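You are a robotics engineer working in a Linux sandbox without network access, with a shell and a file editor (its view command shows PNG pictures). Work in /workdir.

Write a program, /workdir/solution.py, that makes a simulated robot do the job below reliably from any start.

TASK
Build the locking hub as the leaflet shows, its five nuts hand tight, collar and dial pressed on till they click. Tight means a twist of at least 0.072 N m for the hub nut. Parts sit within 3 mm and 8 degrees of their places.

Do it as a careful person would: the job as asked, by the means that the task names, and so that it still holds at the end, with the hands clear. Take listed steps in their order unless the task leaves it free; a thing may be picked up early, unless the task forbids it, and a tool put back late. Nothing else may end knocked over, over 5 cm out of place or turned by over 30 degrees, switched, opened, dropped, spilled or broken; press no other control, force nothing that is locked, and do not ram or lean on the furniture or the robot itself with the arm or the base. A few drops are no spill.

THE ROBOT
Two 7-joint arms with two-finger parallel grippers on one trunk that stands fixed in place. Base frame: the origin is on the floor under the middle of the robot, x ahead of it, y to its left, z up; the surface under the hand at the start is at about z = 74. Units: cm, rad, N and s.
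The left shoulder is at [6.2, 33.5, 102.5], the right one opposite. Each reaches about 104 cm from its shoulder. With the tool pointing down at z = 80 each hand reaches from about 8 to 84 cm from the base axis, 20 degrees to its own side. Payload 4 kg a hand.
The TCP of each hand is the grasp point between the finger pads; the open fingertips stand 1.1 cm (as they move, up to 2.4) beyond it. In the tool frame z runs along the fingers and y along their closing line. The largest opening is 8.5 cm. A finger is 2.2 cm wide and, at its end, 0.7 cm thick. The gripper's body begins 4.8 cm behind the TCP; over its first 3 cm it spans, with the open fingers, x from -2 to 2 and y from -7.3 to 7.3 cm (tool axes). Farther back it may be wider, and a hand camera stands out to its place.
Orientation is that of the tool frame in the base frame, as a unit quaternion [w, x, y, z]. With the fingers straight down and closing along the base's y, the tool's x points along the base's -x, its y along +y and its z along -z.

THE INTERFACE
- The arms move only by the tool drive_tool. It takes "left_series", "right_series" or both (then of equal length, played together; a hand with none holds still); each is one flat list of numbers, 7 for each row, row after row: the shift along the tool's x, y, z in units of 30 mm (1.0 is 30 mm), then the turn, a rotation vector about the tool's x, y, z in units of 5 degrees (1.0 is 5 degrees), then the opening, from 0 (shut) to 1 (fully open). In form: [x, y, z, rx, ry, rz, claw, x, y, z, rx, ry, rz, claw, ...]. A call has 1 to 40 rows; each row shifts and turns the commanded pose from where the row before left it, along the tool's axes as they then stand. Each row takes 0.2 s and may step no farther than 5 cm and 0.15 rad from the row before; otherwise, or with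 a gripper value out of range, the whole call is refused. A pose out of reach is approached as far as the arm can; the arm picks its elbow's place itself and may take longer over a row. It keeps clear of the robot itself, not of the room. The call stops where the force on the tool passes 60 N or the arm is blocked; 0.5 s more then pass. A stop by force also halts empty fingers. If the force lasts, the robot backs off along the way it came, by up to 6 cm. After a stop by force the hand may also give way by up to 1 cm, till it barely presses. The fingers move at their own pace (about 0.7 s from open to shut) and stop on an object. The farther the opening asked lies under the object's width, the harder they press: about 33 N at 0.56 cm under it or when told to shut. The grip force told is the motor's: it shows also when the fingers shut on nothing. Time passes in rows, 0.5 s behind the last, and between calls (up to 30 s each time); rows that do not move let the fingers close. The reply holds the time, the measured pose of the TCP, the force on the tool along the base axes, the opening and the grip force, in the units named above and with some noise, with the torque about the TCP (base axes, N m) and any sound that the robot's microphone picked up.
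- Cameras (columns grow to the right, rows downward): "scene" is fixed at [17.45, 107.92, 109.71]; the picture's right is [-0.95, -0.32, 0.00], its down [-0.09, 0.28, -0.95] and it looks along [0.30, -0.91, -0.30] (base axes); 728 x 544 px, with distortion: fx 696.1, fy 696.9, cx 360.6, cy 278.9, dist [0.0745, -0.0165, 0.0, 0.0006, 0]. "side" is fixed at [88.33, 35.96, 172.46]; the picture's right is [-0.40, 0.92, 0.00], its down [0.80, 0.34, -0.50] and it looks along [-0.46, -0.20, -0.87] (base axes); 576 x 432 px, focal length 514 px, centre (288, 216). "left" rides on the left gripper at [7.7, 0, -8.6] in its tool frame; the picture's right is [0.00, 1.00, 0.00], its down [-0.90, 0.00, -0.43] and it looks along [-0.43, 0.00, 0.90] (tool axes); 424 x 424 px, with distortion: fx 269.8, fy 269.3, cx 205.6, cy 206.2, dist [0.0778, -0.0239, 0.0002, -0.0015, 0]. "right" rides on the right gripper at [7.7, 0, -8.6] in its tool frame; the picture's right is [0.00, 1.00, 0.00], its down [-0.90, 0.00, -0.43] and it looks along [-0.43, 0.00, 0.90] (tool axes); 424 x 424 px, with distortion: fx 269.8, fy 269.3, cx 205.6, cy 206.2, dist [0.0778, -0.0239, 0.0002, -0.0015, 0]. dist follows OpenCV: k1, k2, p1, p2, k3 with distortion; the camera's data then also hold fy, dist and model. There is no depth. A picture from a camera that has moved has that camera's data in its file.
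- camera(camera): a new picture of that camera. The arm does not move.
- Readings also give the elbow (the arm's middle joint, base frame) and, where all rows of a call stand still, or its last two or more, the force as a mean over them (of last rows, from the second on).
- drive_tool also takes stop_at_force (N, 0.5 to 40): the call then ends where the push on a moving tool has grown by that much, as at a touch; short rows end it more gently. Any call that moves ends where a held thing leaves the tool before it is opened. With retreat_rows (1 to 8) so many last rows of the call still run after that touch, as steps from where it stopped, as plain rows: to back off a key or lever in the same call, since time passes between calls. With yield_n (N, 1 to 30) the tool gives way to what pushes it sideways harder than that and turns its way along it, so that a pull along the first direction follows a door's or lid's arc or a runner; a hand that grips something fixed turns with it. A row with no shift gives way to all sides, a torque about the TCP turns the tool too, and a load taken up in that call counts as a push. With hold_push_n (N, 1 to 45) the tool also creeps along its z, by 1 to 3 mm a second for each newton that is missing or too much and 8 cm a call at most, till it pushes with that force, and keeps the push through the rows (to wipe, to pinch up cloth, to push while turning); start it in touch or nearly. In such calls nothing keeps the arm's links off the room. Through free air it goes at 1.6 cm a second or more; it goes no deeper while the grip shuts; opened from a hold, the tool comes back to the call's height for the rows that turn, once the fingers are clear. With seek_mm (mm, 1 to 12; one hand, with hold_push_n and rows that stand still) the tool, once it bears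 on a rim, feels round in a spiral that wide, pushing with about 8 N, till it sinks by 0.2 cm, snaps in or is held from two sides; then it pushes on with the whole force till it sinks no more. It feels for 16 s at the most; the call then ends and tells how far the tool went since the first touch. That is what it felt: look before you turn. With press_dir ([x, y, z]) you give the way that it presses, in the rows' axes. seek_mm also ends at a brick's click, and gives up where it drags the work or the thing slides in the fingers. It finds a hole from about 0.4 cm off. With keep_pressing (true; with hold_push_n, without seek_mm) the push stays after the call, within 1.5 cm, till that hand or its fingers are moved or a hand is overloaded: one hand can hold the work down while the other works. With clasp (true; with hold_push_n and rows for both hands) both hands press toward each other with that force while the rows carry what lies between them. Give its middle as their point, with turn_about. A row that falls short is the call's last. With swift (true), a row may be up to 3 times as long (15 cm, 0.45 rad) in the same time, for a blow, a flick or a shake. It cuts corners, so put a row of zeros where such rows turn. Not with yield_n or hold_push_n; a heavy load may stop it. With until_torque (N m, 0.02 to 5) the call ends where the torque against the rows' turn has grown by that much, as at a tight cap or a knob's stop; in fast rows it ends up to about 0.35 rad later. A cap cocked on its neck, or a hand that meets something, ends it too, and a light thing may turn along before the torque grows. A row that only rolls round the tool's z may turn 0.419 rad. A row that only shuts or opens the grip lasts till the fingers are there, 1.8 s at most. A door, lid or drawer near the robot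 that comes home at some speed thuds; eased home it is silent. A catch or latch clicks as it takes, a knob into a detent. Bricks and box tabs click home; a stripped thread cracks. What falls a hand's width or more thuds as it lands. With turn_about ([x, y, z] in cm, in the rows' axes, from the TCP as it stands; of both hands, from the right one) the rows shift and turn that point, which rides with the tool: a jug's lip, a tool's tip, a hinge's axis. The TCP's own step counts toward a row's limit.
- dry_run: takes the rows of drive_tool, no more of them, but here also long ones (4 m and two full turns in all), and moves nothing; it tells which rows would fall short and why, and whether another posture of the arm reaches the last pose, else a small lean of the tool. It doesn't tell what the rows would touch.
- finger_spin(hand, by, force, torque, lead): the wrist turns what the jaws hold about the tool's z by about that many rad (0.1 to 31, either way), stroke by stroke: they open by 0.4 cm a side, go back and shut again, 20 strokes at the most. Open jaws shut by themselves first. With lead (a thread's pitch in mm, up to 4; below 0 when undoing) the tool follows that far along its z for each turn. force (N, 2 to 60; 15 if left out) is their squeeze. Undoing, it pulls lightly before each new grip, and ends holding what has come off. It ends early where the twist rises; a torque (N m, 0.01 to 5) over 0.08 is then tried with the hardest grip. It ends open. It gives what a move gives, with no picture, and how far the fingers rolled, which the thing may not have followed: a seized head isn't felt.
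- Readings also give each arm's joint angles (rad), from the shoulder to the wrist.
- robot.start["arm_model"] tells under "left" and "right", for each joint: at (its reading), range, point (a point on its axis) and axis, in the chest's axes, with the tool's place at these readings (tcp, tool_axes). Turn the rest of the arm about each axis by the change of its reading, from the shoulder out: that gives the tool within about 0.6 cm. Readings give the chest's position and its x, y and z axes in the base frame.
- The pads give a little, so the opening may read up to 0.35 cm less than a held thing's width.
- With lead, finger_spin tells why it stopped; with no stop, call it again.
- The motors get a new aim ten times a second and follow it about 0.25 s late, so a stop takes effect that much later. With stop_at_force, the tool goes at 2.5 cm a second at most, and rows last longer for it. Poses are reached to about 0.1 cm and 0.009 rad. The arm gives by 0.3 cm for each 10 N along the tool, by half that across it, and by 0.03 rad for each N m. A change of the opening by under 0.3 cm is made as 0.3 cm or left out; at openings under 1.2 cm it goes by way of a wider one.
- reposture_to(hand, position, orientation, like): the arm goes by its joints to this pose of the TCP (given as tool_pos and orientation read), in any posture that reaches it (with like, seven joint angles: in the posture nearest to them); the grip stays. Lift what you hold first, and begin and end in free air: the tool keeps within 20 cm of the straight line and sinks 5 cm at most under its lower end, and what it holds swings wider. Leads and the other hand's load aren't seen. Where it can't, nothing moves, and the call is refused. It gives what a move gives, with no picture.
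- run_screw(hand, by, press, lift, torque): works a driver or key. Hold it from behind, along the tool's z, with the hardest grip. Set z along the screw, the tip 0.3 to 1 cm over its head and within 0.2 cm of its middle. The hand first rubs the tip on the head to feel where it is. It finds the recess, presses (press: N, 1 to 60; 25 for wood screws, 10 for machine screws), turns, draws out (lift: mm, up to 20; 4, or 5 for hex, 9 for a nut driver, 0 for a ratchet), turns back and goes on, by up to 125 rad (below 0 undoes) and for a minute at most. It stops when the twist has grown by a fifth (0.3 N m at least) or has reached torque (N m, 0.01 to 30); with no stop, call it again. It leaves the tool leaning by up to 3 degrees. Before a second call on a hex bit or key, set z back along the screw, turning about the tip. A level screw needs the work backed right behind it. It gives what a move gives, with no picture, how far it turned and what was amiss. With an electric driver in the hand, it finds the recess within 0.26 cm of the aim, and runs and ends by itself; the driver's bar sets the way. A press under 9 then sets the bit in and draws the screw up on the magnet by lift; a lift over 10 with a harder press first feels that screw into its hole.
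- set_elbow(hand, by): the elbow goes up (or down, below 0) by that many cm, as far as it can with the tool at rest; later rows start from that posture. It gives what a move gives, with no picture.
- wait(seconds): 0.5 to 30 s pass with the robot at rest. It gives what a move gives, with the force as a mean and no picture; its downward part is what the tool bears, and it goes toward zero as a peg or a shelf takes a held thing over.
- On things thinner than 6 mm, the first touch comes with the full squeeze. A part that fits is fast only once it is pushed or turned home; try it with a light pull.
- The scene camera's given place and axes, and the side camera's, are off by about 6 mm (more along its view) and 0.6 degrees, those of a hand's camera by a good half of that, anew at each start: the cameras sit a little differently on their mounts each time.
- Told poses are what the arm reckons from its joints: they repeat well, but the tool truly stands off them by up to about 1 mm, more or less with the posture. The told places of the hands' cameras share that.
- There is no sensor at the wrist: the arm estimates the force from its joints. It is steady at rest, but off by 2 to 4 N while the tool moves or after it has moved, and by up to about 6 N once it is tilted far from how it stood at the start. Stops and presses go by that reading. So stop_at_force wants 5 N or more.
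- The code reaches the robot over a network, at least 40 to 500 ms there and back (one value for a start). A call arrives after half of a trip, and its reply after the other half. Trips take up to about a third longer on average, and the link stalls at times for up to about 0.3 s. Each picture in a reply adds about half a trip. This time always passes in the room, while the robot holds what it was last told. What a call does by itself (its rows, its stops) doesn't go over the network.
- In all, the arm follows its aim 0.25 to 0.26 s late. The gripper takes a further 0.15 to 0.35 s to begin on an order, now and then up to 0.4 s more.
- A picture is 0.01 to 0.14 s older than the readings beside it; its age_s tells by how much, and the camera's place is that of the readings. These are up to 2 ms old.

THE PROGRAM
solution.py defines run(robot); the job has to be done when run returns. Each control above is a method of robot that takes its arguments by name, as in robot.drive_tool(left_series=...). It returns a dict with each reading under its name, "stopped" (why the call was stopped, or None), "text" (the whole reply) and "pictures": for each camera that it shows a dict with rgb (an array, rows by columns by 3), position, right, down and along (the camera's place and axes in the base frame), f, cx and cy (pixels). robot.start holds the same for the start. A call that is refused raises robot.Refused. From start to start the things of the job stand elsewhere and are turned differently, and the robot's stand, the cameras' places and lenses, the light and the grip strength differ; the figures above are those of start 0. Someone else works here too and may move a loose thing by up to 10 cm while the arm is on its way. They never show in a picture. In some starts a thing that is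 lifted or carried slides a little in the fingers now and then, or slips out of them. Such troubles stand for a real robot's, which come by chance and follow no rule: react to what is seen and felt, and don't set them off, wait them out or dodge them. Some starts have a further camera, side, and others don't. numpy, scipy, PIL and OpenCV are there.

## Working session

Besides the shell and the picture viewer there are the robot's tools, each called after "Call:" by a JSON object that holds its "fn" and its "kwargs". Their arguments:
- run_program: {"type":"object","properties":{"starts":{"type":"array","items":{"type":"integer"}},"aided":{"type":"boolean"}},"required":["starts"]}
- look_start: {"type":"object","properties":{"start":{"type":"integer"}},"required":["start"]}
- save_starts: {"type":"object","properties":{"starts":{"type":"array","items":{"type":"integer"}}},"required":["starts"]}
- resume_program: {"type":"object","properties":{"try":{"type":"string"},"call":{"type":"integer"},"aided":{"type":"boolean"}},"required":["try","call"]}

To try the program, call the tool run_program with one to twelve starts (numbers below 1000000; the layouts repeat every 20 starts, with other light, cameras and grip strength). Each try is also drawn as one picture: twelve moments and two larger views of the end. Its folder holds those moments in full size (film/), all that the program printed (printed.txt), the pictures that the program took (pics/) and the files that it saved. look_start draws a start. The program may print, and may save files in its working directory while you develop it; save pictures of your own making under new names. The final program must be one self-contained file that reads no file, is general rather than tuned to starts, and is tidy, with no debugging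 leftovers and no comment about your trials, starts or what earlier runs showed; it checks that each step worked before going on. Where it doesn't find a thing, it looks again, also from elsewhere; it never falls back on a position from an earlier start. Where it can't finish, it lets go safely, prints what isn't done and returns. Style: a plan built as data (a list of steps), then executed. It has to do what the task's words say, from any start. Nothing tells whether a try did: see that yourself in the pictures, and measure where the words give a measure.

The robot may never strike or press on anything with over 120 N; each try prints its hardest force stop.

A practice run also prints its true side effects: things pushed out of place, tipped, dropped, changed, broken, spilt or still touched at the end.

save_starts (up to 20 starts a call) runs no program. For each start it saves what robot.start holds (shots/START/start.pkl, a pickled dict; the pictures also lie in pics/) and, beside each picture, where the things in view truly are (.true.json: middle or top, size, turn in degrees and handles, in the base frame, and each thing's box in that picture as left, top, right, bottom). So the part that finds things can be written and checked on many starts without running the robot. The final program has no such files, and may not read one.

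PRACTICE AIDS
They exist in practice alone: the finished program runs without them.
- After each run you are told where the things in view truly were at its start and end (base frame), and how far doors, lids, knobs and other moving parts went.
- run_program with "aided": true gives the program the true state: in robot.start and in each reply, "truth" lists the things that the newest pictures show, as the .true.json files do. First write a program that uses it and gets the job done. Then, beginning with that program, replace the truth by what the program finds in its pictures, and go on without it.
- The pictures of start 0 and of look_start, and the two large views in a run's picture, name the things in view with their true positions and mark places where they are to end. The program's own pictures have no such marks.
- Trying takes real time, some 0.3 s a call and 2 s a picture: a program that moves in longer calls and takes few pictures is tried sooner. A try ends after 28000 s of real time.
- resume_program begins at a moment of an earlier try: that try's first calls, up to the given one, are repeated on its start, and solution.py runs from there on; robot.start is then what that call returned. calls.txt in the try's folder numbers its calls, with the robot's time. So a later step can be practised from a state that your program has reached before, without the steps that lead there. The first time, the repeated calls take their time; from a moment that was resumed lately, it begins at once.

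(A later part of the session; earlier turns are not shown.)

```bash
cd /workdir && cat src/30_vision.py src/35_search.py
```

```text
# ----------------------------------------------------------------------------- pictures

# log(green / red) and log(green / blue), less the mat's
COLOURS = {"mat": (0.0, 0.0), "grey": (-0.21, -0.12), "brass": (-0.40, 0.38), "wood": (-0.48, 0.2),
           "copper": (-0.71, 0.36), "red": (-1.0, -0.08)}
NOT_MAT = tuple(COLOURS)[1:]


class Picture:
    """A hand camera's picture, taken with the TCP at `tool_place` and the fingers `gap` apart.
    `mount` is that hand's correction of the camera's nominal pose."""

    def __init__(self, shot, tool_place, gap, mount):
        self.rgb = np.asarray(shot["rgb"], np.float32)
        self.soft = cv2.GaussianBlur(self.rgb, (0, 0), 0.7)
        told = np.stack([shot["right"], shot["down"], shot["along"]], 1)
        self.told_axes = Rotation.from_matrix(told).as_matrix()
        self.focal = np.array([shot["f"], shot.get("fy", shot["f"])], float)
        self.centre = np.array([shot["cx"], shot["cy"]], float)
        self.dist = np.array(shot.get("dist", np.zeros(5)), float)
        self.mount = mount
        self.tool_axes = self.told_axes @ CAMERA_AXES.T
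        self.tool_place = np.array(tool_place, float)
        self.told_place = self.tool_place + self.tool_axes @ CAMERA_PLACE
        self.clear = np.full(self.rgb.shape[:2], 255, np.uint8)
        corners = np.array([list(itertools.product(*box)) for box in hand_boxes(gap)])
        self.cover(corners @ self.tool_axes.T + self.tool_place, 5 if mount.any() else 35)
        self.past_hand, self.labels = self.clear, {}

    def camera(self, mount=None):
        mount = self.mount if mount is None else mount
        return self.told_place + self.told_axes @ mount[:3], self.told_axes @ turn(mount[3:])

    def project(self, points, mount=None):
        place, axes = self.camera(mount)
        seen = (points - place) @ axes
        depth = np.maximum(seen[..., 2], 0.5)
        x, y = np.clip(seen[..., 0] / depth, -1.3, 1.3), np.clip(seen[..., 1] / depth, -1.3, 1.3)
        k1, k2, p1, p2, k3 = self.dist
        r2 = x * x + y * y
        radial = 1 + r2 * (k1 + r2 * (k2 + r2 * k3))
        u = x * radial + 2 * p1 * x * y + p2 * (r2 + 2 * x * x)
        v = y * radial + p1 * (r2 + 2 * y * y) + 2 * p2 * x * y
        return np.stack([u, v], -1) * self.focal + self.centre

    def cover(self, hulls, margin):
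        """Takes the pixels that these convex bodies cover out of use."""
        mask = np.full(self.rgb.shape[:2], 255, np.uint8)
        for hull in hulls:
            cv2.fillConvexPoly(mask, cv2.convexHull(np.round(self.project(hull)).astype(np.int32)), 0)
        self.clear = self.clear & cv2.erode(mask, np.ones((margin, margin), np.uint8))

    def without(self, solids, pose, margin=5):
        rest = copy.copy(self)
        rest.cover([to_world(pose, solid.hull()) for solid in solids], margin)
        return rest

    def tint(self, *kinds):
        """1 where a pixel's colour is of one of these kinds, else 0."""
        if not self.labels:
            level = np.log(cv2.GaussianBlur(self.rgb, (0, 0), 1.0) + 12)
            chroma = level[..., 1:2] - level[..., [0, 2]]
            some = chroma[self.past_hand > 0][::7]
            mat = np.median(some[some[:, 0] >= np.percentile(some[:, 0], 80)], 0)
            for _ in range(3):
                mat = np.median(some[np.linalg.norm(some - mat, axis=1) < 0.1], 0)
            nearest = np.argmin([np.linalg.norm(chroma - mat - colour, axis=-1) for colour in COLOURS.values()], 0)
            self.labels.update({kind: nearest == k for k, kind in enumerate(COLOURS)})
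        return np.any([self.labels[kind] for kind in kinds], 0).astype(np.float32)

    def sample(self, image, pixels, mode=cv2.INTER_LINEAR):
        flat = pixels.reshape(-1, 2).astype(np.float32)
        grid = np.pad(flat, ((0, 1024 - len(flat) % 1024), (0, 0))).reshape(-1, 1024, 2)
        values = cv2.remap(image, grid, None, mode).reshape(-1, *image.shape[2:])
        return values[:len(flat)].reshape(*pixels.shape[:-1], *image.shape[2:])

    def shows(self, pixels):
        inside = ((pixels > 4) & (pixels < np.array(self.rgb.shape[1::-1]) - 5)).all(-1)
        return inside & (self.sample(self.clear, pixels, cv2.INTER_NEAREST) > 0)

    def edges(self, solids, pose, pitch=2.0):
        """The model's edge points that are in view, with their pixels and normals in the picture."""
        eye = to_local(pose, self.camera()[0])
        spacing = pitch * length(eye) / self.focal[0]
        pieces = [piece for solid in solids for piece in solid.outline(eye, spacing)]
        points, along = (np.concatenate(column) for column in zip(*pieces))
        pixels = self.project(to_world(pose, points))
        keep = self.shows(pixels)
        for solid in solids:
            keep &= ~solid.hides(points, eye)
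        points, pixels = points[keep], pixels[keep]
        run = self.project(to_world(pose, points + 0.01 * along[keep])) - pixels
        normals = run[:, ::-1] * [1, -1] / (np.hypot(*run.T)[:, None] + 1e-9)
        return points, pixels, normals

    def contrast(self, pixels, normals):
        """Colour change across an edge, per pixel and relative to the brightness there."""
        one, other = (self.sample(self.soft, pixels + side * 0.6 * normals) for side in (-1, 1))
        return np.linalg.norm(one - other, axis=-1) / (1.2 * ((one + other).mean(-1) / 2 + 40))

    def match(self, solids, pose, reach):
        """For each model edge point, the picture's edge within `reach` pixels, and its weight."""
        points, pixels, normals = self.edges(solids, pose)
        steps = np.arange(-reach - 0.5, reach + 0.51, 0.5)
        profile = self.contrast(pixels[:, None] + steps[:, None] * normals[:, None], normals[:, None])
        before, middle, after = profile[:, :-2], profile[:, 1:-1], profile[:, 2:]
        peaks = (middle >= before) & (middle > after)
        merit = peaks * np.sqrt(middle) * np.exp(-0.7 * (steps[1:-1] / reach) ** 2)
        best = np.arange(len(points)), merit.argmax(1)
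        bend = np.minimum((before - 2 * middle + after)[best], -1e-6)
        offset = steps[1:-1][best[1]] + np.clip(0.25 * (before - after)[best] / bend, -0.3, 0.3)
        weight = peaks[best] * np.clip((middle[best] - 0.03) / 0.12, 0, 1)
        return points, pixels + offset[:, None] * normals, normals, weight


def scan(picture, solids, pose, span, step, yaws=(0.0,)):
    """The shift and turn of a pose that lays the model's edges best on the picture's."""
    line = np.arange(-span, span + step / 2, step)
    shifts = with_z(np.stack(np.meshgrid(line, line), -1).reshape(-1, 2), 0.0)
    best_score, best_pose = 0.0, pose
    for yaw in yaws:
        turned = pose + [0, 0, 0, 0, 0, yaw]
        points, _, normals = picture.edges(solids, turned, pitch=4.0)
        if len(points) < 8:
            continue
        pixels = picture.project(to_world(turned, points) + shifts[:, None])
        contrast = picture.contrast(pixels, normals)
        scores = (contrast / (contrast + 0.12)).mean(1)
        if scores.max() > best_score:
            best_score, best_pose = scores.max(), turned + np.r_[shifts[scores.argmax()], 0, 0, 0]
    return best_pose, best_score


def fit(pictures, solids, pose, spread, mount_spread=None, reaches=(4.0, 2.5, 1.5, 1.5)):
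    """Fits a pose to the edges in the pictures. `spread` tells how far each of its six numbers may
    be off (0: fixed). With `mount_spread` the camera's mount is fitted too, in place.
    Returns the pose and the share of the model's edges that were found where they belong."""
    mount = pictures[0].mount
    spread = np.r_[spread, np.zeros(6) if mount_spread is None else mount_spread]
    free = np.flatnonzero(spread)
    prior = np.r_[pose, np.zeros(6)]
    state = np.r_[pose, mount]
    share = 0.0
    for reach in reaches:
        matches = [picture.match(solids, state[:6], reach) for picture in pictures]
        weight = np.concatenate([match[3] for match in matches])
        if len(weight) < 12:
            return state[:6], 0.0

        def misses(x):
            return np.concatenate([((picture.project(to_world(x[:6], points), x[6:]) - found) * normals).sum(1)
                                   for picture, (points, found, normals, _) in zip(pictures, matches)])

        miss = misses(state)
        slopes = np.stack([(misses(state + 1e-4 * np.eye(12)[k]) - miss) / 1e-4 for k in free], 1)
        change = np.zeros(len(free))
        for _ in range(6):
            robust = 0.3 * weight / (1 + ((miss + slopes @ change) / (0.3 * reach)) ** 2)
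            normal = slopes.T @ (slopes * robust[:, None]) + np.diag(spread[free] ** -2.0)
            change = -np.linalg.solve(normal, slopes.T @ (robust * miss) + (state - prior)[free] / spread[free] ** 2)
        state[free] += change
        if mount_spread is not None:
            mount[:] = state[6:]
        share = float(np.mean(np.minimum(3 * weight, 1) * (np.abs(miss + slopes @ change) < 0.9)))
    return state[:6], share


# ----------------------------------------------------------------------------- finding things

CELL = 0.25
GRID = np.stack(np.meshgrid(np.arange(12.0, 92.0, CELL), np.arange(-68.0, 68.0, CELL), indexing="ij"), -1)


def masked(pictures, things):
    for thing in things:
        pictures = [picture.without(thing.solids, thing.pose) for picture in pictures]
    return pictures


def top_view(pictures, z, colours):
    """The share of the pictures that show these colours on a level plane z over the table, nearer
    ones counting more; NaN where none shows the plane."""
    plane = with_z(GRID, TABLE + z).astype(np.float32)
    total, count = np.zeros((2, *GRID.shape[:2]), np.float32)
    for picture in pictures:
        pixels = picture.project(plane)
        weight = picture.shows(pixels) * (np.square(plane - picture.camera()[0]).sum(-1) / 1e3) ** -2
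        total += weight * picture.sample(picture.tint(*colours), pixels)
        count += weight
    return np.where(count > 0, total / np.maximum(count, 1e-9), np.nan)


def patches(mask):
    """The connected patches of a top view, as arrays of points, the largest first."""
    count, labels = cv2.connectedComponents(mask.astype(np.uint8))
    return sorted((GRID[labels == k].astype(np.float32) for k in range(1, count)), key=len, reverse=True)


def ring_mean(view, inner, outer, least=0.6):
    """For each cell, the view's mean between two radii around it; NaN where too little is seen."""
    line = np.arange(-round(outer / CELL), round(outer / CELL) + 1) * CELL
    radius = np.hypot(*np.meshgrid(line, line))
    kernel = ((radius >= inner) & (radius <= outer)).astype(np.float32)
    total, seen = (cv2.filter2D(image, -1, kernel / kernel.sum(), borderType=cv2.BORDER_CONSTANT)
                   for image in (np.nan_to_num(view), np.isfinite(view).astype(np.float32)))
    return np.where(seen > least, total / np.maximum(seen, least), np.nan)


def peaks(score, least, apart, most):
    score = np.nan_to_num(score, nan=-1.0)
    for _ in range(most):
        best = np.unravel_index(score.argmax(), score.shape)
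        if score[best] < least:
            return
        yield GRID[best]
        score[np.linalg.norm(GRID - GRID[best], axis=-1) < apart] = -1.0


def best_views(pictures, solids, pose, count):
    """The pictures that show most of a model's edges."""
    ranked = sorted(((len(picture.edges(solids, pose, 4.0)[0]), k) for k, picture in enumerate(pictures)), reverse=True)
    return [pictures[k] for points, k in ranked[:count] if points >= max(8, ranked[0][0] / 2)]


def search_hub(pictures):
    view = top_view(pictures, 1.0, NOT_MAT)
    score = ring_mean(view, 0.0, 8.0) - 0.5 * ring_mean(view, 11.0, 13.5)
    found = []
    for xy in peaks(score, 0.6, 6.0, 6):
        pose = make_pose(xy)
        picture = best_views(pictures, HUB, pose, 1)[0]
        pose, _ = scan(picture, [solid for solid in HUB[1:] if not solid.at.any()], pose, 4.0, 0.25)
        pose, _ = scan(picture, HUB, pose, 0.5, 0.25, np.arange(-math.pi, math.pi, 0.05))
        found.append(fit([picture], HUB, pose, [1, 1, 0.5, 0, 0, 0.1]))
        dbg('hub?', xy, score[tuple(((xy - GRID[0, 0]) / CELL).round().astype(int))], *found[-1])  #DEV
    pose, share = max(found, key=lambda each: each[1], default=(None, 0.0))
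    return make_pose(pose[:2], TABLE, pose[5]) if share > 0.5 else None


def search_leaflet(pictures, hub):
    """The stand's bottom edge is the longest side of the largest patch behind the hub that faces the robot."""
    behind = (GRID[..., 0] > hub[0] + 5) & (np.abs(GRID[..., 1] - hub[1]) < 42)
    covered = behind & (top_view(pictures, 0.0, ("grey",)) > 0.7)
    covered = cv2.morphologyEx(covered.astype(np.uint8), cv2.MORPH_OPEN, np.ones((13, 13), np.uint8))
    for patch in patches(covered)[:1]:
        corners = cv2.approxPolyDP(cv2.convexHull(patch), 0.8, True)[:, 0]
        sides = [(b[1] - a[1], a, b) for b, a in zip(corners, np.roll(corners, -1, 0))]
        _, a, b = max(sides, key=lambda side: side[0] - 0.5 * (side[1][0] + side[2][0]))
        if length(b - a) > 20:
            pose = make_pose((a + b) / 2, TABLE, math.atan2(a[0] - b[0], b[1] - a[1]))
            return Thing(leaflet_stand(length(b - a) / 2 + 1.0), pose)
    return None


def locate(part, pictures, guess, span):
    """The pose of an upright part within `span` of a guess, and the share of its edges that bear it out."""
    fits = [(guess, 0.0)]
    for picture in best_views(pictures, part.solids, guess, 2):
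        pose, _ = scan(picture, part.solids, guess, span, 0.08, np.arange(0.0, max(part.period, 0.01), 0.08))
        fits.append(fit([picture], part.solids, pose, [0.5, 0.5, 0.08, 0, 0, 0.2 * bool(part.period)],
                        reaches=(2.5, 1.5, 1.5)))
    return max(fits, key=lambda each: each[1])


def search_rack(pictures):
    """The wooden rack and the parts on its posts."""
    for patch in patches(top_view(pictures, 1.6, ("wood", "brass", "copper")) > 0.5):
        middle, sides, angle = cv2.minAreaRect(patch)
        if 15 < max(sides) < 22 and 10 < min(sides) < 16:
            pose = make_pose(middle, TABLE, math.radians(angle) + (sides[0] < sides[1]) * math.pi / 2)
            picture = best_views(pictures, RACK, pose, 1)[0]
            pose, _ = scan(picture, RACK[:1], pose, 0.8, 0.16, np.arange(-0.06, 0.07, 0.03))
            pose, _ = fit([picture], RACK[:1], pose, [1, 1, 0, 0, 0, 0.1])
            ways = []
            for rack in (pose, pose + [0, 0, 0, 0, 0, math.pi]):
                seen = [(part, *locate(part, pictures, compose(rack, make_pose(at, RACK_TOP)), 0.32))
                        for part, at in [(WASHER, WASHER_POST)] + [(SPACER, at) for at in SPACER_POSTS]]
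                dbg('rack', rack, np.array([share for _, _, share in seen]))  #DEV
                ways.append([Thing(RACK, rack)] + [Thing(part.solids, at, part) for part, at, share in seen if share > 0.5])
            return max(ways, key=len)
    return []


def search_part(part, pictures, most):
    """Up to `most` parts of one kind that stand on the table."""
    inner, outer, z = part.face
    view = top_view(pictures, z, part.colours)
    score = ring_mean(view, inner, outer) - ring_mean(view, outer + 0.4, outer + 1.0, 0.3)
    if inner:
        score -= 0.5 * np.nan_to_num(ring_mean(view, 0.0, inner - 0.5))
    found = []
    for xy in peaks(score, 0.3, outer + 0.8, most + 3):
        pose, share = locate(part, pictures, make_pose(xy), 0.56)
        dbg(part.name, xy, score[tuple(((xy - GRID[0, 0]) / CELL).round().astype(int))], pose, share)  #DEV
        if share > 0.45:
            found.append((share, Thing(part.solids, pose, part)))
    return [thing for _, thing in sorted(found, key=lambda each: -each[0])[:most]]
```

```bash
cd /workdir && cat src/40_hand.py dev/lib1.py dev/hooks.py dev/build.py
```

```text
# ----------------------------------------------------------------------------- moving a hand

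class Hand:
    """An arm. Its poses are the TCP's, with the fingers down; at yaw 0 the camera is on the robot's side."""

    def __init__(self, robot, name):
        self.robot, self.name = robot, name
        self.side = 1 if name == "left" else -1
        self.shoulder = np.array([6.2, 33.5 * self.side])
        self.mount = np.zeros(6)
        self.opening = FULL_GAP
        self.note(robot.start)
        self.aim = self.pose.copy()

    def note(self, reply):
        w, x, y, z = reply[self.name + "_orientation"]
        axes = Rotation.from_quat([x, y, z, w]).as_matrix() @ TOOL_IN_HAND
        self.pose = pose_from(reply[self.name + "_tool_pos"], axes)
        rolled = self.easy_yaw(self.pose[:2]) - self.side * reply[self.name + "_joint angles"][6]
        self.pose[5] = rolled + wrap(self.pose[5] - rolled)
        self.gap = reply[self.name + "_finger_gap"]
        self.force = np.array(reply[self.name + "_wrist_force"])
        self.reply = reply

    def easy_yaw(self, xy):
        """The yaw at a place at which the wrist is in the middle of its range."""
        away = xy - self.shoulder
        return math.atan2(away[1], away[0]) + self.side * math.pi

    def rows_to(self, target, step):
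        change = target - self.aim
        count = max(1, math.ceil(max(length(change[:3]) / step, length(change[3:]) / 0.14)))
        poses = [self.aim + change * k / count for k in range(count + 1)]
        rows = []
        for one, other in zip(poses, poses[1:]):
            axes, next_axes = axes_of(one) @ TOOL_IN_HAND, axes_of(other) @ TOOL_IN_HAND
            spin = Rotation.from_matrix(axes.T @ next_axes).as_rotvec(degrees=True)
            rows.append([*((other - one)[:3] @ axes / 3), *(spin / 5), self.opening / FULL_GAP])
        return rows

    def drive(self, rows, **options):
        """Plays rows; returns why they were stopped, if they were."""
        for first in range(0, len(rows), 40):
            series = [float(value) for row in rows[first:first + 40] for value in row]
            self.note(self.robot.drive_tool(**{self.name + "_series": series}, **options))
            log(self, options)  #DEV
            if self.reply["stopped"]:
                break
        if "hold_push_n" in options:
            self.aim = self.pose.copy()
        return self.reply["stopped"]

    def move(self, target, step=4.0, **options):
        rows, start = self.rows_to(target, step), self.aim
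        self.aim = np.array(target, float)
        stopped = self.drive(rows, **options)
        if stopped:
            way = self.aim - start
            self.aim = start + way * ((self.pose - start) @ way) / max(way @ way, 1e-9)
        return stopped

    def still(self, count=1):
        return [[0.0] * 6 + [self.opening / FULL_GAP]] * count

    def grip(self, gap):
        self.opening = min(gap, FULL_GAP)
        self.drive(self.still())

    def look(self):
        shot = self.robot.camera(camera=self.name)["pictures"][self.name]
        keep(self, shot)  #DEV
        return Picture(shot, self.pose[:3], self.gap, self.mount)


CARRY=TABLE+18.5
def calibrate(hand,hub):
    pics=[]
    y0=hand.easy_yaw(hub[:2])-hand.side*2.6
    for dyaw,z,back in [(0,26,0),(0,15.5,0),(1.0,16,4),(2.1,15.5,0),(3.1,15.5,0),(3.1,24,0)]:
        yaw=y0+hand.side*dyaw
        hand.move(make_pose(hub[:2]-polar(back,yaw),TABLE+z,yaw)); pics.append(hand.look())
    P=[]
    for p in pics:
        q,sc=scan(p,HUB,hub,1.3,0.12); q,sh=fit([p],HUB,q,[1,1,1,0,0,.1]); P.append(q)
    A=np.vstack([np.c_[np.eye(3)[:,:2],-p.told_axes] for p in pics]); b=np.concatenate([q[:3]-[0,0,TABLE] for q in P])
    x=np.linalg.lstsq(A,b,rcond=None)[0]; hand.mount[:3]=x[2:]
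    hand.hub,sh=fit(pics,HUB,make_pose(x[:2],TABLE,np.median([q[5] for q in P])),[1,1,0,0,0,.1],[.4,.4,.4,.007,.007,.007])
    dbg('hub',hand.name,hand.hub,hand.mount,sh)
def steer(hand,target,step=1.0,**o):
    """move so that the measured pose comes to target, using the last residual"""
    err=hand.pose-hand.aim
    return hand.move(target-err,step,**o)
def held_pose(part,flip=1):
    return np.array([part.in_hand[0],part.in_hand[1]*flip,-fingertip(part.width)-part.grip_height,0,0,part.grip_turn*flip])
def grasp_pose(part,pose,yaw,flip=1):
    held=held_pose(part,flip); p=pose.copy()
    if part.period: p[5]+=round((yaw+held[5]-p[5])/part.period)*part.period
    else: p[5]=yaw+held[5]
    return compose(p,invert(held))
def pick(hand,part,pose,yaw,flip=1):
    hand.opening=FULL_GAP
    hand.move(np.r_[hand.aim[:2],max(CARRY,hand.aim[2]),0,0,hand.aim[5]])
    hand.move(make_pose(pose[:2],CARRY,yaw))
    h=max(s.z1 for s in part.solids)
    hand.move(make_pose(pose[:2],pose[2]+h+6,yaw))
    p=hand.look()
    pose,sc=scan(p,part.solids,pose,0.6,0.08,np.arange(0,part.period,0.08) if part.period else (0.,))
    sp=[.5,.5,.08,0,0,.2*(part.period>0)]
    pose,sh=fit([p],part.solids,pose,sp); dbg('seen',part.name,pose,sc,sh)
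    g=grasp_pose(part,pose,yaw,flip)
    hand.opening=min(FULL_GAP,part.width+1.3)
    hand.move(raised(g,h-part.grip_height+2.0))
    steer(hand,raised(g,h-part.grip_height+0.4))
    p=hand.look()
    z=pose[2]
    pose,sh=fit([p],part.solids,pose,sp); dbg('seen',part.name,pose,sh)
    g=grasp_pose(part,pose,yaw,flip)
    st=steer(hand,g,0.4,stop_at_force=8)
    dbg('at grasp',hand.pose-g,st)
    hand.grip(0); 
    held=held_pose(part,flip)
    before=compose(invert(hand.pose),pose); 
    dbg('gap',hand.gap,'expected held',before,hand.force)
    held[[0,2]]=before[[0,2]]
    hand.move(raised(hand.aim,1.5),0.5)
    hand.move(np.r_[hand.aim[:2],CARRY,hand.aim[3:]],2.5)
    return see_held(hand,part,held)[0]
def see_held(hand,part,held):
    p=hand.look()
    pose,sh=fit([p],part.solids,compose(hand.pose,held),[.2,.2,.05,.03,.03,.1*(part.period>0)])
    held=compose(invert(hand.pose),pose); dbg('held',held,sh,'gap',hand.gap,hand.force)
    return held,p,pose
def hubsolids(stack):
    return HUB+[s.moved(xy,part.seat) for part,xy in stack for s in part.solids]
def align(hand,part,held,site,yaw,stack):
    def target(hub,held,z):
        p=compose(hub,make_pose(site,z)); 
        if part.period and part is not NUT:
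            p[5]+=(math.pi/2 if part is DIAL else 0); p[5]+=round((yaw+held[5]-p[5])/part.period)*part.period
        else: p[5]=yaw+held[5]
        held=held.copy()
        if part in (SPACER,NUT,COLLAR,DIAL): held[3:5]=0
        return compose(p,invert(held))
    t=target(hand.hub,held,part.entry+3)
    hand.move(np.r_[t[:2],hand.aim[2],t[3:]],3.0)
    hand.move(t,2.0)
    steer(hand,target(hand.hub,held,part.entry+1.2))
    held,p,pose=see_held(hand,part,held)
    hub,sh=fit([p.without(part.solids,pose)],hubsolids(stack),hand.hub,[.1,.1,.1,0,0,.005],reaches=(2.5,1.5,1.5)); dbg('hub now',hub-hand.hub,sh)
    steer(hand,target(hub,held,part.entry+0.6),0.3)
    dbg('miss',hand.pose-target(hub,held,part.entry+0.6))
    steer(hand,target(hub,held,part.entry+0.2),0.2)
    dbg('miss',hand.pose-target(hub,held,part.entry+0.2))
    return lambda z:target(hub,held,z)
def drop(hand,part,held,site,yaw,stack):
    T=align(hand,part,held,site,yaw,stack)
    st=steer(hand,T(part.release),0.2,stop_at_force=10)
    dbg('inserted',hand.pose-T(part.release),st,hand.force)
    hand.look()
    if hand.pose[2]-T(part.release)[2]>0.3:
        hand.drive(hand.still(3),hold_push_n=8,seek_mm=3); dbg('seek',hand.pose-T(part.release),hand.reply['stopped'],hand.force); hand.look()
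        st=hand.move(raised(hand.aim,T(part.release)[2]-hand.pose[2]),0.2,stop_at_force=10)
        dbg('inserted',hand.pose-T(part.release),st,hand.force)
    return T
def letgo(hand,part):
    hand.grip(part.width+0.7); hand.look()
    hand.move(np.r_[hand.aim[:2],CARRY-2,hand.aim[3:]],1.5)
    hand.opening=FULL_GAP
    hand.move(make_pose(hand.hub[:2],CARRY-1.5,hand.aim[5])); hand.look()
def park(hand):
    hand.move(np.r_[hand.aim[:2],max(CARRY,hand.aim[2]),0,0,hand.aim[5]])
    hand.move(make_pose((32,55*hand.side),106,hand.side*1.4))
import pickle as _pickle
_N=[0]; VERBOSE=[True]; _CALLS=[0]
np.set_printoptions(suppress=True,linewidth=200,precision=3)
_LOG=open('motion.txt','a')
def log(h,options):
    r=h.reply
    print('t%.1f'%r['t'],h.name[0],'pose',h.pose,'err',h.pose-h.aim,'gap',h.gap,'F',h.force,r.get(h.name+'_grip_force'),options,r['stopped'],'|',said(r),file=_LOG,flush=True)
def keep(h,shot):
    shot=dict(shot); 
    _pickle.dump(dict(pictures={h.name:shot},hand=h.name,pose=h.pose.copy(),gap=h.gap,mount=h.mount.copy(),t=h.reply['t']),open('p%03d.pkl'%_N[0],'wb'))
    print('   pic',_N[0],file=_LOG,flush=True); _N[0]+=1
def dbg(*a):
    if not VERBOSE[0]: print('#',*a,file=_LOG,flush=True); return
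    print('[%d]'%(_N[0]-1),*[np.round(x,3) if isinstance(x,(np.ndarray,float)) else x for x in a]); print('#',*a,file=_LOG,flush=True)
def said(r): return ' '.join(l for l in r['text'].split('\n') if not l.startswith(('left_','right_','left j','right j','chest','t:')))[:400]+str([k for k in r if not k.startswith(('left_','right_','left j','right j','chest')) and k not in('t','text','stopped','pictures','truth')] or '')
import sys,glob
final='--final' in sys.argv
extra=[a for a in sys.argv[1:] if not a.startswith('--')]
fs=sorted(glob.glob('/workdir/src/[0-9]*.py'))
s=''.join(open(f).read() for f in fs)
if final: s=''.join(l for l in s.splitlines(True) if not l.rstrip().endswith('#DEV'))
else: s+='\n'+open('/workdir/dev/hooks.py').read()+''.join('\n'+open('/workdir/dev/'+e).read() for e in extra)
open('/workdir/solution.py','w').write(s.rstrip()+'\n')
compile(s,'solution.py','exec'); print(len(s.splitlines()),'lines')
```

```bash
cd /workdir && cat dev/e6.py dev/e7.py dev/e8.py dev/e9.py dev/e10.py dev/e11.py dev/t6.py dev/data.py dev/load.py dev/mont.py dev/truth.py; ls runs
```

```text
CARRY=TABLE+18.5
def calibrate(hand,hub):
    pics=[]
    lo,hi=hand.yaw_range(hub[:2]); y0=lo if hand.side>0 else hi
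    for dyaw,z,back in [(0,26,0),(0,15.5,0),(1.0,16,4),(2.1,15.5,0),(3.1,15.5,0),(3.1,24,0)]:
        yaw=y0+hand.side*dyaw
        hand.move(make_pose(hub[:2]-polar(back,yaw),TABLE+z,yaw)); pics.append(hand.look())
    P=[]
    for p in pics:
        q,sc=scan(p,HUB,hub,1.3,0.12); q,sh=fit([p],HUB,q,[1,1,1,0,0,.1]); P.append(q)
    A=np.vstack([np.c_[np.eye(3)[:,:2],-p.told_axes] for p in pics]); b=np.concatenate([q[:3]-[0,0,TABLE] for q in P])
    x=np.linalg.lstsq(A,b,rcond=None)[0]; hand.mount[:3]=x[2:]
    hand.hub,sh=fit(pics,HUB,make_pose(x[:2],TABLE,np.median([q[5] for q in P])),[1,1,0,0,0,.1],[.4,.4,.4,.007,.007,.007])
    dbg('hub',hand.name,hand.hub,hand.mount,sh)
def steer(hand,target,step=1.0,**o):
    """move so that the measured pose comes to target, using the last residual"""
    err=hand.pose-hand.aim
    return hand.move(target-err,step,**o)
def held_pose(part,flip=1):
    return np.array([part.in_hand[0],part.in_hand[1]*flip,-fingertip(part.width)-part.grip_height,0,0,part.grip_turn*flip])
def grasp_pose(part,pose,yaw,flip=1):
    held=held_pose(part,flip); p=pose.copy()
    if part.period: p[5]+=round((yaw+held[5]-p[5])/part.period)*part.period
    else: p[5]=yaw+held[5]
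    return compose(p,invert(held))
def pick(hand,part,pose,yaw,flip=1):
    hand.opening=FULL_GAP
    hand.move(np.r_[hand.aim[:2],max(CARRY,hand.aim[2]),0,0,hand.aim[5]])
    hand.move(make_pose(pose[:2],CARRY,yaw))
    h=max(s.z1 for s in part.solids)
    hand.move(make_pose(pose[:2],pose[2]+h+6,yaw))
    p=hand.look()
    pose,sc=scan(p,part.solids,pose,0.6,0.08,np.arange(0,part.period,0.08) if part.period else (0.,))
    sp=[.5,.5,.08,0,0,.2*(part.period>0)]
    pose,sh=fit([p],part.solids,pose,sp); dbg('seen',part.name,pose,sc,sh)
    g=grasp_pose(part,pose,yaw,flip)
    hand.opening=min(FULL_GAP,part.width+1.3)
    hand.move(raised(g,h-part.grip_height+2.0))
    steer(hand,raised(g,h-part.grip_height+0.4))
    p=hand.look()
    z=pose[2]
    pose,sh=fit([p],part.solids,pose,sp); dbg('seen',part.name,pose,sh)
    g=grasp_pose(part,pose,yaw,flip)
    st=steer(hand,g,0.4,stop_at_force=8)
    dbg('at grasp',hand.pose-g,st)
    hand.grip(0); 
    held=held_pose(part,flip)
    before=compose(invert(hand.pose),pose); 
    dbg('gap',hand.gap,'expected held',before,hand.force)
    held[[0,2]]=before[[0,2]]
    hand.move(raised(hand.aim,1.5),0.5)
    hand.move(np.r_[hand.aim[:2],CARRY,hand.aim[3:]],2.5)
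    return see_held(hand,part,held)[0]
def see_held(hand,part,held):
    p=hand.look()
    pose,sh=fit([p],part.solids,compose(hand.pose,held),[.2,.2,.05,.03,.03,.1*(part.period>0)])
    held=compose(invert(hand.pose),pose); dbg('held',held,sh,'gap',hand.gap,hand.force)
    return held,p,pose
def hubsolids(stack):
    return HUB+[s.moved(xy,part.seat) for part,xy in stack for s in part.solids]
def align(hand,part,held,site,yaw,stack):
    def target(hub,held,z):
        p=compose(hub,make_pose(site,z)); 
        if part.period and part is not NUT:
            p[5]+=(math.pi/2 if part is DIAL else 0); p[5]+=round((yaw+held[5]-p[5])/part.period)*part.period
        else: p[5]=yaw+held[5]
        held=held.copy()
        if part in (SPACER,NUT,COLLAR,DIAL): held[3:5]=0
        return compose(p,invert(held))
    t=target(hand.hub,held,part.entry+3)
    hand.move(np.r_[t[:2],hand.aim[2],t[3:]],3.0)
    hand.move(t,2.0)
    steer(hand,target(hand.hub,held,part.entry+1.2))
    held,p,pose=see_held(hand,part,held)
    hub,sh=fit([p.without(part.solids,pose)],hubsolids(stack),hand.hub,[.1,.1,.1,0,0,.005],reaches=(2.5,1.5,1.5)); dbg('hub now',hub-hand.hub,sh)
    steer(hand,target(hub,held,part.entry+0.6),0.3)
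    dbg('miss',hand.pose-target(hub,held,part.entry+0.6))
    steer(hand,target(hub,held,part.entry+0.2),0.2)
    dbg('miss',hand.pose-target(hub,held,part.entry+0.2))
    return lambda z:target(hub,held,z)
def drop(hand,part,held,site,yaw,stack):
    T=align(hand,part,held,site,yaw,stack)
    st=steer(hand,T(part.release),0.2,stop_at_force=10)
    dbg('inserted',hand.pose-T(part.release),st,hand.force)
    hand.look()
    if hand.pose[2]-T(part.release)[2]>0.3:
        hand.drive(hand.still(3),hold_push_n=8,seek_mm=3); dbg('seek',hand.pose-T(part.release),hand.reply['stopped'],hand.force); hand.look()
        st=hand.move(raised(hand.aim,T(part.release)[2]-hand.pose[2]),0.2,stop_at_force=10)
        dbg('inserted',hand.pose-T(part.release),st,hand.force)
    return T
def letgo(hand,part):
    hand.grip(part.width+0.7); hand.look()
    hand.move(np.r_[hand.aim[:2],CARRY-2,hand.aim[3:]],1.5)
    hand.opening=FULL_GAP
    hand.move(make_pose(hand.hub[:2],CARRY-1.5,hand.aim[5])); hand.look()
def park(hand):
    hand.move(np.r_[hand.aim[:2],max(CARRY,hand.aim[2]),0,0,hand.aim[5]])
    hand.move(make_pose((32,55*hand.side),106,hand.side*1.4))
def run(robot):
    L,R=Hand(robot,'left'),Hand(robot,'right')
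    hub=make_pose((47.5,11.0))
    park(L); calibrate(R,hub); stack=[]; O=np.zeros(2)
    held=pick(R,WASHER,make_pose((55.1,-16.9),77),-0.5); drop(R,WASHER,held,O,R.hub[5],stack); letgo(R,WASHER); stack.append((WASHER,O))
    park(R); calibrate(L,hub)
    held=pick(L,GEAR,make_pose((60.9,12.1)),1.57); drop(L,GEAR,held,O,L.hub[5],stack); letgo(L,GEAR); stack.append((GEAR,O))
    held=pick(L,RING,make_pose((34.4,37.8)),0.8); drop(L,RING,held,O,L.hub[5],stack); letgo(L,RING); stack.append((RING,O))
    held=pick(L,COLLAR,make_pose((40.3,23.1)),0.3); T=align(L,COLLAR,held,O,L.hub[5],stack)
    for f in (8,15,25,35):
        st=L.move(T(COLLAR.seat-1.2),0.1,stop_at_force=8); dbg('collar',L.pose-T(COLLAR.seat),st,L.force,L.reply['text'][-200:]); L.look()
    letgo(L,COLLAR)
    _pickle.dump({h.name:(h.mount,h.hub) for h in (L,R)},open('cal.pkl','wb'))
def run(robot):
    L,R=Hand(robot,'left'),Hand(robot,'right')
    cal=_pickle.load(open('/workdir/runs/007_start0/cal.pkl','rb'))
    for h in (L,R): h.mount,h.hub=cal[h.name]
    L.opening=0; O=np.zeros(2)
    for f in (10,16,22,28,34,40,45):
        L.drive(L.still(5),hold_push_n=f); dbg('press',f,L.pose,L.force,L.gap,said(L.reply))
        if 'click' in L.reply['text']: break
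    L.look()
    letgo(L,COLLAR)
    stack=[(p,O) for p in (WASHER,GEAR,RING,COLLAR)]
    held=pick(L,BODY,make_pose((55.7,35.8),TABLE,np.radians(180)),0.6); drop(L,BODY,held,O,0.5,stack); letgo(L,BODY); stack.append((BODY,O))
    held=pick(L,COVER,make_pose((39.7,52.8),TABLE,np.radians(43)),1.2); drop(L,COVER,held,O,0.5,stack); letgo(L,COVER); stack.append((COVER,O))
    park(L)
    for k,xy in enumerate([(45.6,-11.2),(47.8,-15.6),(50.1,-20.1),(50.6,-7.3),(52.5,-11.2)]):
        held=pick(R,SPACER,make_pose(xy,77),-0.5); drop(R,SPACER,held,STUDS[k],-0.5,stack); letgo(R,SPACER); stack.append((SPACER,STUDS[k]))
    held=pick(R,NUT,make_pose((51.8,-29.3)),-0.5); T=align(R,NUT,held,STUDS[0],-0.5,stack)
    st=steer(R,T(NUT.entry-0.9),0.08,stop_at_force=6); dbg('nut touch',R.pose-T(NUT.entry),st,R.force); R.look()
def run(robot):
    L,R=Hand(robot,'left'),Hand(robot,'right')
    cal=_pickle.load(open('/workdir/runs/007_start0/cal.pkl','rb'))
    for h in (L,R): h.mount,h.hub=cal[h.name]
    R.opening=0; O=np.zeros(2)
    print(R.pose)
    for k in range(4):
        r=robot.finger_spin(hand='right',by=25,force=15,torque=0.12,lead=1.25); R.note(r); R.aim=R.pose.copy(); R.opening=R.gap
        dbg('spin',r['t'],R.pose,R.gap,R.force,r['right_ft_torque'],r['right_joint angles'],r['stopped'],said(r)); R.look()
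        if r['stopped']: break
    print(r['text'])
    letgo(R,NUT)
    stack=[(p,O) for p in (WASHER,GEAR,RING,COLLAR,BODY,COVER)]+[(SPACER,s) for s in STUDS]
    held=pick(R,DIAL,make_pose((32.2,-26.6)),-0.8); T=align(R,DIAL,held,O,-1.5,stack)
    st=steer(R,T(DIAL.seat-0.5),0.08,stop_at_force=6); dbg('dial touch',R.pose-T(DIAL.seat),st,R.force,said(R.reply)); R.look()
    for f in (10,16,22,28,34,40,45):
        R.drive(R.still(5),hold_push_n=f); dbg('press',f,R.pose,R.force,R.gap,said(R.reply))
        if 'click' in R.reply['text']: break
    R.look(); letgo(R,DIAL)
def nutyaw(robot,R):
    r=robot.camera(camera='right'); T=r.get('truth')
    return [(t['centre'],t['yaw']) for t in T if t['name']=='hub nut' and t['centre'][2]>80]
def run(robot):
    L,R=Hand(robot,'left'),Hand(robot,'right')
    cal=_pickle.load(open('/workdir/runs/007_start0/cal.pkl','rb'))
    for h in (L,R): h.mount,h.hub=cal[h.name]
    R.opening=2.1; O=np.zeros(2)
    print(R.pose,nutyaw(robot,R))
    ny=np.radians(nutyaw(robot,R)[0][1]); a=R.aim.copy(); a[3:5]=0; a[5]+=wrap(ny-a[5],math.pi/3); R.move(a); R.grip(0)
    def tq():
        r=robot.wait(seconds=0.5); R.note(r); return r['right_ft_torque'][2],np.degrees(R.pose[5]).round(1),R.gap,nutyaw(robot,R),said(r)
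    print(tq())
    for k in range(10):
        R.move(R.aim-[0,0,0,0,0,0.03]); print(np.degrees(R.aim[5]).round(1),tq(),said(R.reply))
    R.grip(2.1); print(tq())
    for tor in (0.2,0.3,0.5):
        r=robot.finger_spin(hand='right',by=6,force=15,torque=tor,lead=1.25); R.note(r); R.aim=R.pose.copy(); R.opening=R.gap
        dbg('spin',tor,r['t'],R.pose,r['right_ft_torque'],r['stopped'],said(r),nutyaw(robot,R))
    letgo(R,NUT)
    stack=[(p,O) for p in (WASHER,GEAR,RING,COLLAR,BODY,COVER)]+[(SPACER,s) for s in STUDS]
    held=pick(R,DIAL,make_pose((32.2,-26.6)),-0.8); T=align(R,DIAL,held,O,-1.5,stack)
    st=steer(R,T(DIAL.seat-0.5),0.08,stop_at_force=6); dbg('dial touch',R.pose-T(DIAL.seat),st,R.force,said(R.reply)); R.look()
    for f in (10,16,22,28,34,40,45):
        R.drive(R.still(5),hold_push_n=f); dbg('press',f,R.pose,R.force,R.gap,said(R.reply))
        if 'click' in R.reply['text']: break
    R.look(); letgo(R,DIAL)
def run(robot):
    L,R=Hand(robot,'left'),Hand(robot,'right')
    cal=_pickle.load(open('/workdir/runs/007_start0/cal.pkl','rb'))
    for h in (L,R): h.mount,h.hub=cal[h.name]
    L.opening=0; O=np.zeros(2)
    L.grip(4.5); L.move(raised(L.aim,2.0)); L.grip(3.1)
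    top=lambda z: make_pose(L.hub[:2],TABLE+z+fingertip(3.1),L.hub[5])
    steer(L,top(9.8)); steer(L,top(9.3),0.3); L.look()
    st=steer(L,top(8.4),0.08,stop_at_force=6); dbg('touch',L.pose-top(0),L.gap,L.force); L.look()
    for f in (10,16,22,28,34,40,45):
        L.drive(L.still(5),hold_push_n=f); dbg('press',f,L.pose-top(0),L.force,L.gap,said(L.reply))
        if 'heard' in L.reply['text']: print(repr(L.reply['heard']))
    L.look(); dbg(L.pose-top(0))
    letgo(L,COLLAR)
def run(robot):
    L,R=Hand(robot,'left'),Hand(robot,'right')
    def view(h,x,y):
        yaw=h.easy_yaw(np.array([x,y]))-h.side*2.85
        yaw=max(yaw,0) if h.side>0 else min(yaw,0)
        h.move(make_pose((x,y),104,yaw)); return h.look()
    def park(h):
        xy=np.array([30,54*h.side]); h.move(np.r_[h.aim[:2],max(96,h.aim[2]),0,0,h.aim[5]]); h.move(make_pose(xy,104,h.easy_yaw(xy)-h.side*2.3))
    pics=[view(R,34,-30),view(R,56,-30)]; park(R)
    pics+=[view(L,34,38),view(L,56,38),view(L,56,4),view(L,34,4)]
    hub=search_hub(pics)
    calibrate(L,hub); park(L); calibrate(R,hub)
    _pickle.dump({h.name:(h.mount,h.hub) for h in (L,R)},open('cal.pkl','wb'))
    r=robot.dry_run(right_series=[float(x) for row in R.rows_to(make_pose((20,-30),76,-0.5),100) for x in row]); print({k:v for k,v in r.items() if k!='pictures'},file=_LOG)
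    r=robot.dry_run(right_series=[float(x) for row in R.rows_to(make_pose((40,-30),76,-0.5),100) for x in row]); print({k:v for k,v in r.items() if k!='pictures'},file=_LOG)
    _LOG.flush()
VERBOSE[0]=False
import load
from data import *
import time,sys
LOG=[]
load.dbg=lambda *a:LOG.append(a)
ims=[];ST={}
use=eval(sys.argv[1])
for d in DIRS:
    s=int(d[-2:]); pics,cal=survey_set(d); pics=[pics[k] for k in use]; t=time.time(); LOG.clear()
    hub=Thing(HUB,cal['left'][1]); P=masked(pics,[hub])
    leaf=search_leaflet(P,hub.pose); P=masked(P,[leaf]); onrack=search_rack(P); rack=onrack[0]
    T=true_things(s); w=[q for n,q in T if n=='thrust washer'][0]
    out=[s,'leaf',leaf.pose[[0,1,5]].round(2),leaf.solids[0].corners[0,1].round(1),'rack',(to_world(rack.pose,[*WASHER_POST,3])-w[:3])[:2].round(2),LOG[-2][-1].round(2),LOG[-1][-1].round(2)]
    things=[hub,leaf]+onrack; P=masked(P,things[2:])
    for part,n in ((BODY,1),(COVER,1),(RING,1),(DIAL,1),(GEAR,1),(COLLAR,1),(NUT,5)):
        LOG.clear(); F=search_part(part,P,n); P=masked(P,F); things+=F
        tt=[q for m,q in T if m==part.name]
        for _,xy,sc,pose,sh in LOG:
            e=min([length(pose[:2]-q[:2]) for q in tt],default=0)
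            ST.setdefault((part.name,e<.6),[]).append((sc,sh,e))
        if len(F)<n or any(tt and min(length(f.pose[:2]-q[:2]) for q in tt)>.4 for f in F): out+=['BAD',part.name,len(F),[(a[1],a[2].round(2),round(a[4],2)) for a in LOG]]
    print(*out,round(time.time()-t,1))
    v=top_view(P,0.5,NOT_MAT); ims.append((np.nan_to_num(v,nan=.4)*255).astype(np.uint8))
for k,v in sorted(ST.items()): print(k,len(v),'score',np.percentile(np.array(v)[:,0],[0,50,100]).round(2),'share',np.percentile(np.array(v)[:,1],[0,50,100]).round(2),'err',np.max(np.array(v)[:,2]).round(2))
cv2.imwrite('a.png',cv2.resize(mont(ims,4),None,fx=.7,fy=.7,interpolation=cv2.INTER_AREA))
from load import *
from truth import truth
def survey_set(d):
    cal=pickle.load(open(d+'/cal.pkl','rb')); pics=[]
    for k in range(18):
        f=f'{d}/p{k:03d}.pkl'; h=pickle.load(open(f,'rb'))['hand']; p=getpic(f,cal[h][0]); p.name=h; pics.append(p)
    return pics,cal
DIRS=sorted(glob.glob('/workdir/runs/01[23]_start*'))
PARTS={p.name:p for p in (WASHER,GEAR,RING,COLLAR,BODY,COVER,SPACER,NUT)}
def true_things(s): 
    out=[]
    for t in truth(s%20):
        if t['name'] in PARTS and not any(n==t['name'] and length(p[:2]-t['centre'][:2])<.5 for n,p in out): out.append((t['name'],make_pose(t['centre'][:2],t['foot_top_z'][0],np.radians(t['yaw']+{'hub nut':30,'hub body':18,'hub cover':18}.get(t['name'],0)))))
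    return out
import glob,pickle,os
for _f in sorted(glob.glob('/workdir/src/[0-9]*.py')):
    exec(compile(open(_f).read(),_f,'exec'))
np.set_printoptions(suppress=True,linewidth=170,precision=3)
def dbg(*a): print(*[np.round(x,3) if isinstance(x,(np.ndarray,float)) else x for x in a])
def getpic(f,mount=None):
    r=pickle.load(open(f,'rb')); h,sh=list(r['pictures'].items())[0]
    if 'pose' in r:
        p=Picture(sh,r['pose'][:3],r['gap'],r['mount'] if mount is None else mount); p.hand=r['pose']; return p
    m=np.zeros(6) if mount is None else mount
    if 'reading' in r: return Picture(sh,r['reading'][h+'_tool_pos'],r['reading'][h+'_finger_gap'],m)
    R=np.stack([sh['right'],sh['down'],sh['along']],1)@CAMERA_AXES.T
    return Picture(sh,np.array(sh['position'])-R@CAMERA_PLACE,8.5,m)
def draw(pic,items,s=3,crop=None):
    im=cv2.resize(pic.rgb[:,:,::-1].astype(np.uint8),None,fx=s,fy=s,interpolation=cv2.INTER_CUBIC)
    allp=[]
    for (solids,pose),c in zip(items,[(0,0,255),(255,255,0),(255,0,255)]*20):
        _,px,_=pic.edges(solids,pose); allp.append(px)
        for u in (px+.5)*s-.5: im[int(round(u[1])),int(round(u[0]))]=c
        if s>3:
            for u in (px+.5)*s-.5: cv2.circle(im,(int(round(u[0])),int(round(u[1]))),1,c,-1)
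    if crop=='mask':
        m=cv2.resize(pic.clear,None,fx=s,fy=s,interpolation=cv2.INTER_NEAREST); im[m==0]//=2; im[m==0,0]+=80
    elif crop:
        a=allp[0]; c=((a.min(0)+a.max(0))/2*s).astype(int) if len(a) else np.array([212,212])*s
        im=cv2.getRectSubPix(im,(crop,crop),(float(c[0]),float(c[1])))
    return im
from mont import mont
import sys,cv2,pickle,numpy as np
def load(f):
    if f.endswith('.pkl'):
        r=pickle.load(open(f,'rb')); return list(r['pictures'].values())[0]['rgb'][:,:,::-1].copy()
    return cv2.imread(f)
def mont(ims,cols):
    h=max(i.shape[0] for i in ims); w=max(i.shape[1] for i in ims)
    ims=[cv2.copyMakeBorder(i,0,h-i.shape[0],0,w-i.shape[1],0) for i in ims]
    while len(ims)%cols: ims.append(np.zeros_like(ims[0]))
    return np.vstack([np.hstack(ims[i:i+cols]) for i in range(0,len(ims),cols)])
if __name__=='__main__':
    out,cols,s=sys.argv[1],int(sys.argv[2]),float(sys.argv[3]); fs=sys.argv[4:]
    crop=None;rot=False
    if fs[0]=='rot': rot=True; fs=fs[1:]
    if fs[0].startswith('c='): crop=list(map(int,fs[0][2:].split(','))); fs=fs[1:]
    ims=[]
    for f in fs:
        im=load(f)
        if crop: im=im[crop[1]:crop[3],crop[0]:crop[2]]
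        if rot: im=im[::-1,::-1]
        im=cv2.resize(im,None,fx=s,fy=s,interpolation=cv2.INTER_CUBIC if s>1 else cv2.INTER_AREA)
        cv2.putText(im,f.split('/')[-1][:-4],(3,12),0,0.45,(0,255,255),1)
        ims.append(im)
    cv2.imwrite(out,mont(ims,cols))
import json,glob,pickle
def truth(s):
    out={}
    for f in glob.glob(f'/workdir/shots/{s}/pics/*.true.json'):
        for t in json.load(open(f))['things']:
            out[(t['name'],tuple(t['centre']))]=t
    return list(out.values())
if __name__=='__main__':
    for s in range(20):
        T=truth(s)
        d=pickle.load(open(f'/workdir/shots/{s}/start.pkl','rb'))
        print(s,'L',d['left_tool_pos'],'R',d['right_tool_pos'],d['chest position'],list(d['pictures']))
        by={}
        for t in T: by.setdefault(t['name'],[]).append(t)
        print('   ',' | '.join(n.split()[-1]+' '+' '.join('(%.0f,%.0f)'%tuple(t['centre'][:2]) for t in v)+(' z%.1f'%v[0]['foot_top_z'][0] if n in('hub nut','thrust washer') else '') for n,v in sorted(by.items())))
002_start0
003_start0
004_start0
005_start21
005_start22
005_start23
005_start24
005_start25
005_start26
005_start27
005_start28
005_start29
005_start31
005_start34
005_start39
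006_start0
006_start20
006_start40
007_start0
008_start0
009_start0
010_start0
011_start0
012_start41
012_start42
012_start43
012_start44
012_start45
012_start46
012_start47
012_start48
012_start49
012_start50
012_start51
012_start52
013_start53
013_start54
013_start55
013_start56
013_start57
013_start58
013_start59
013_start60
```

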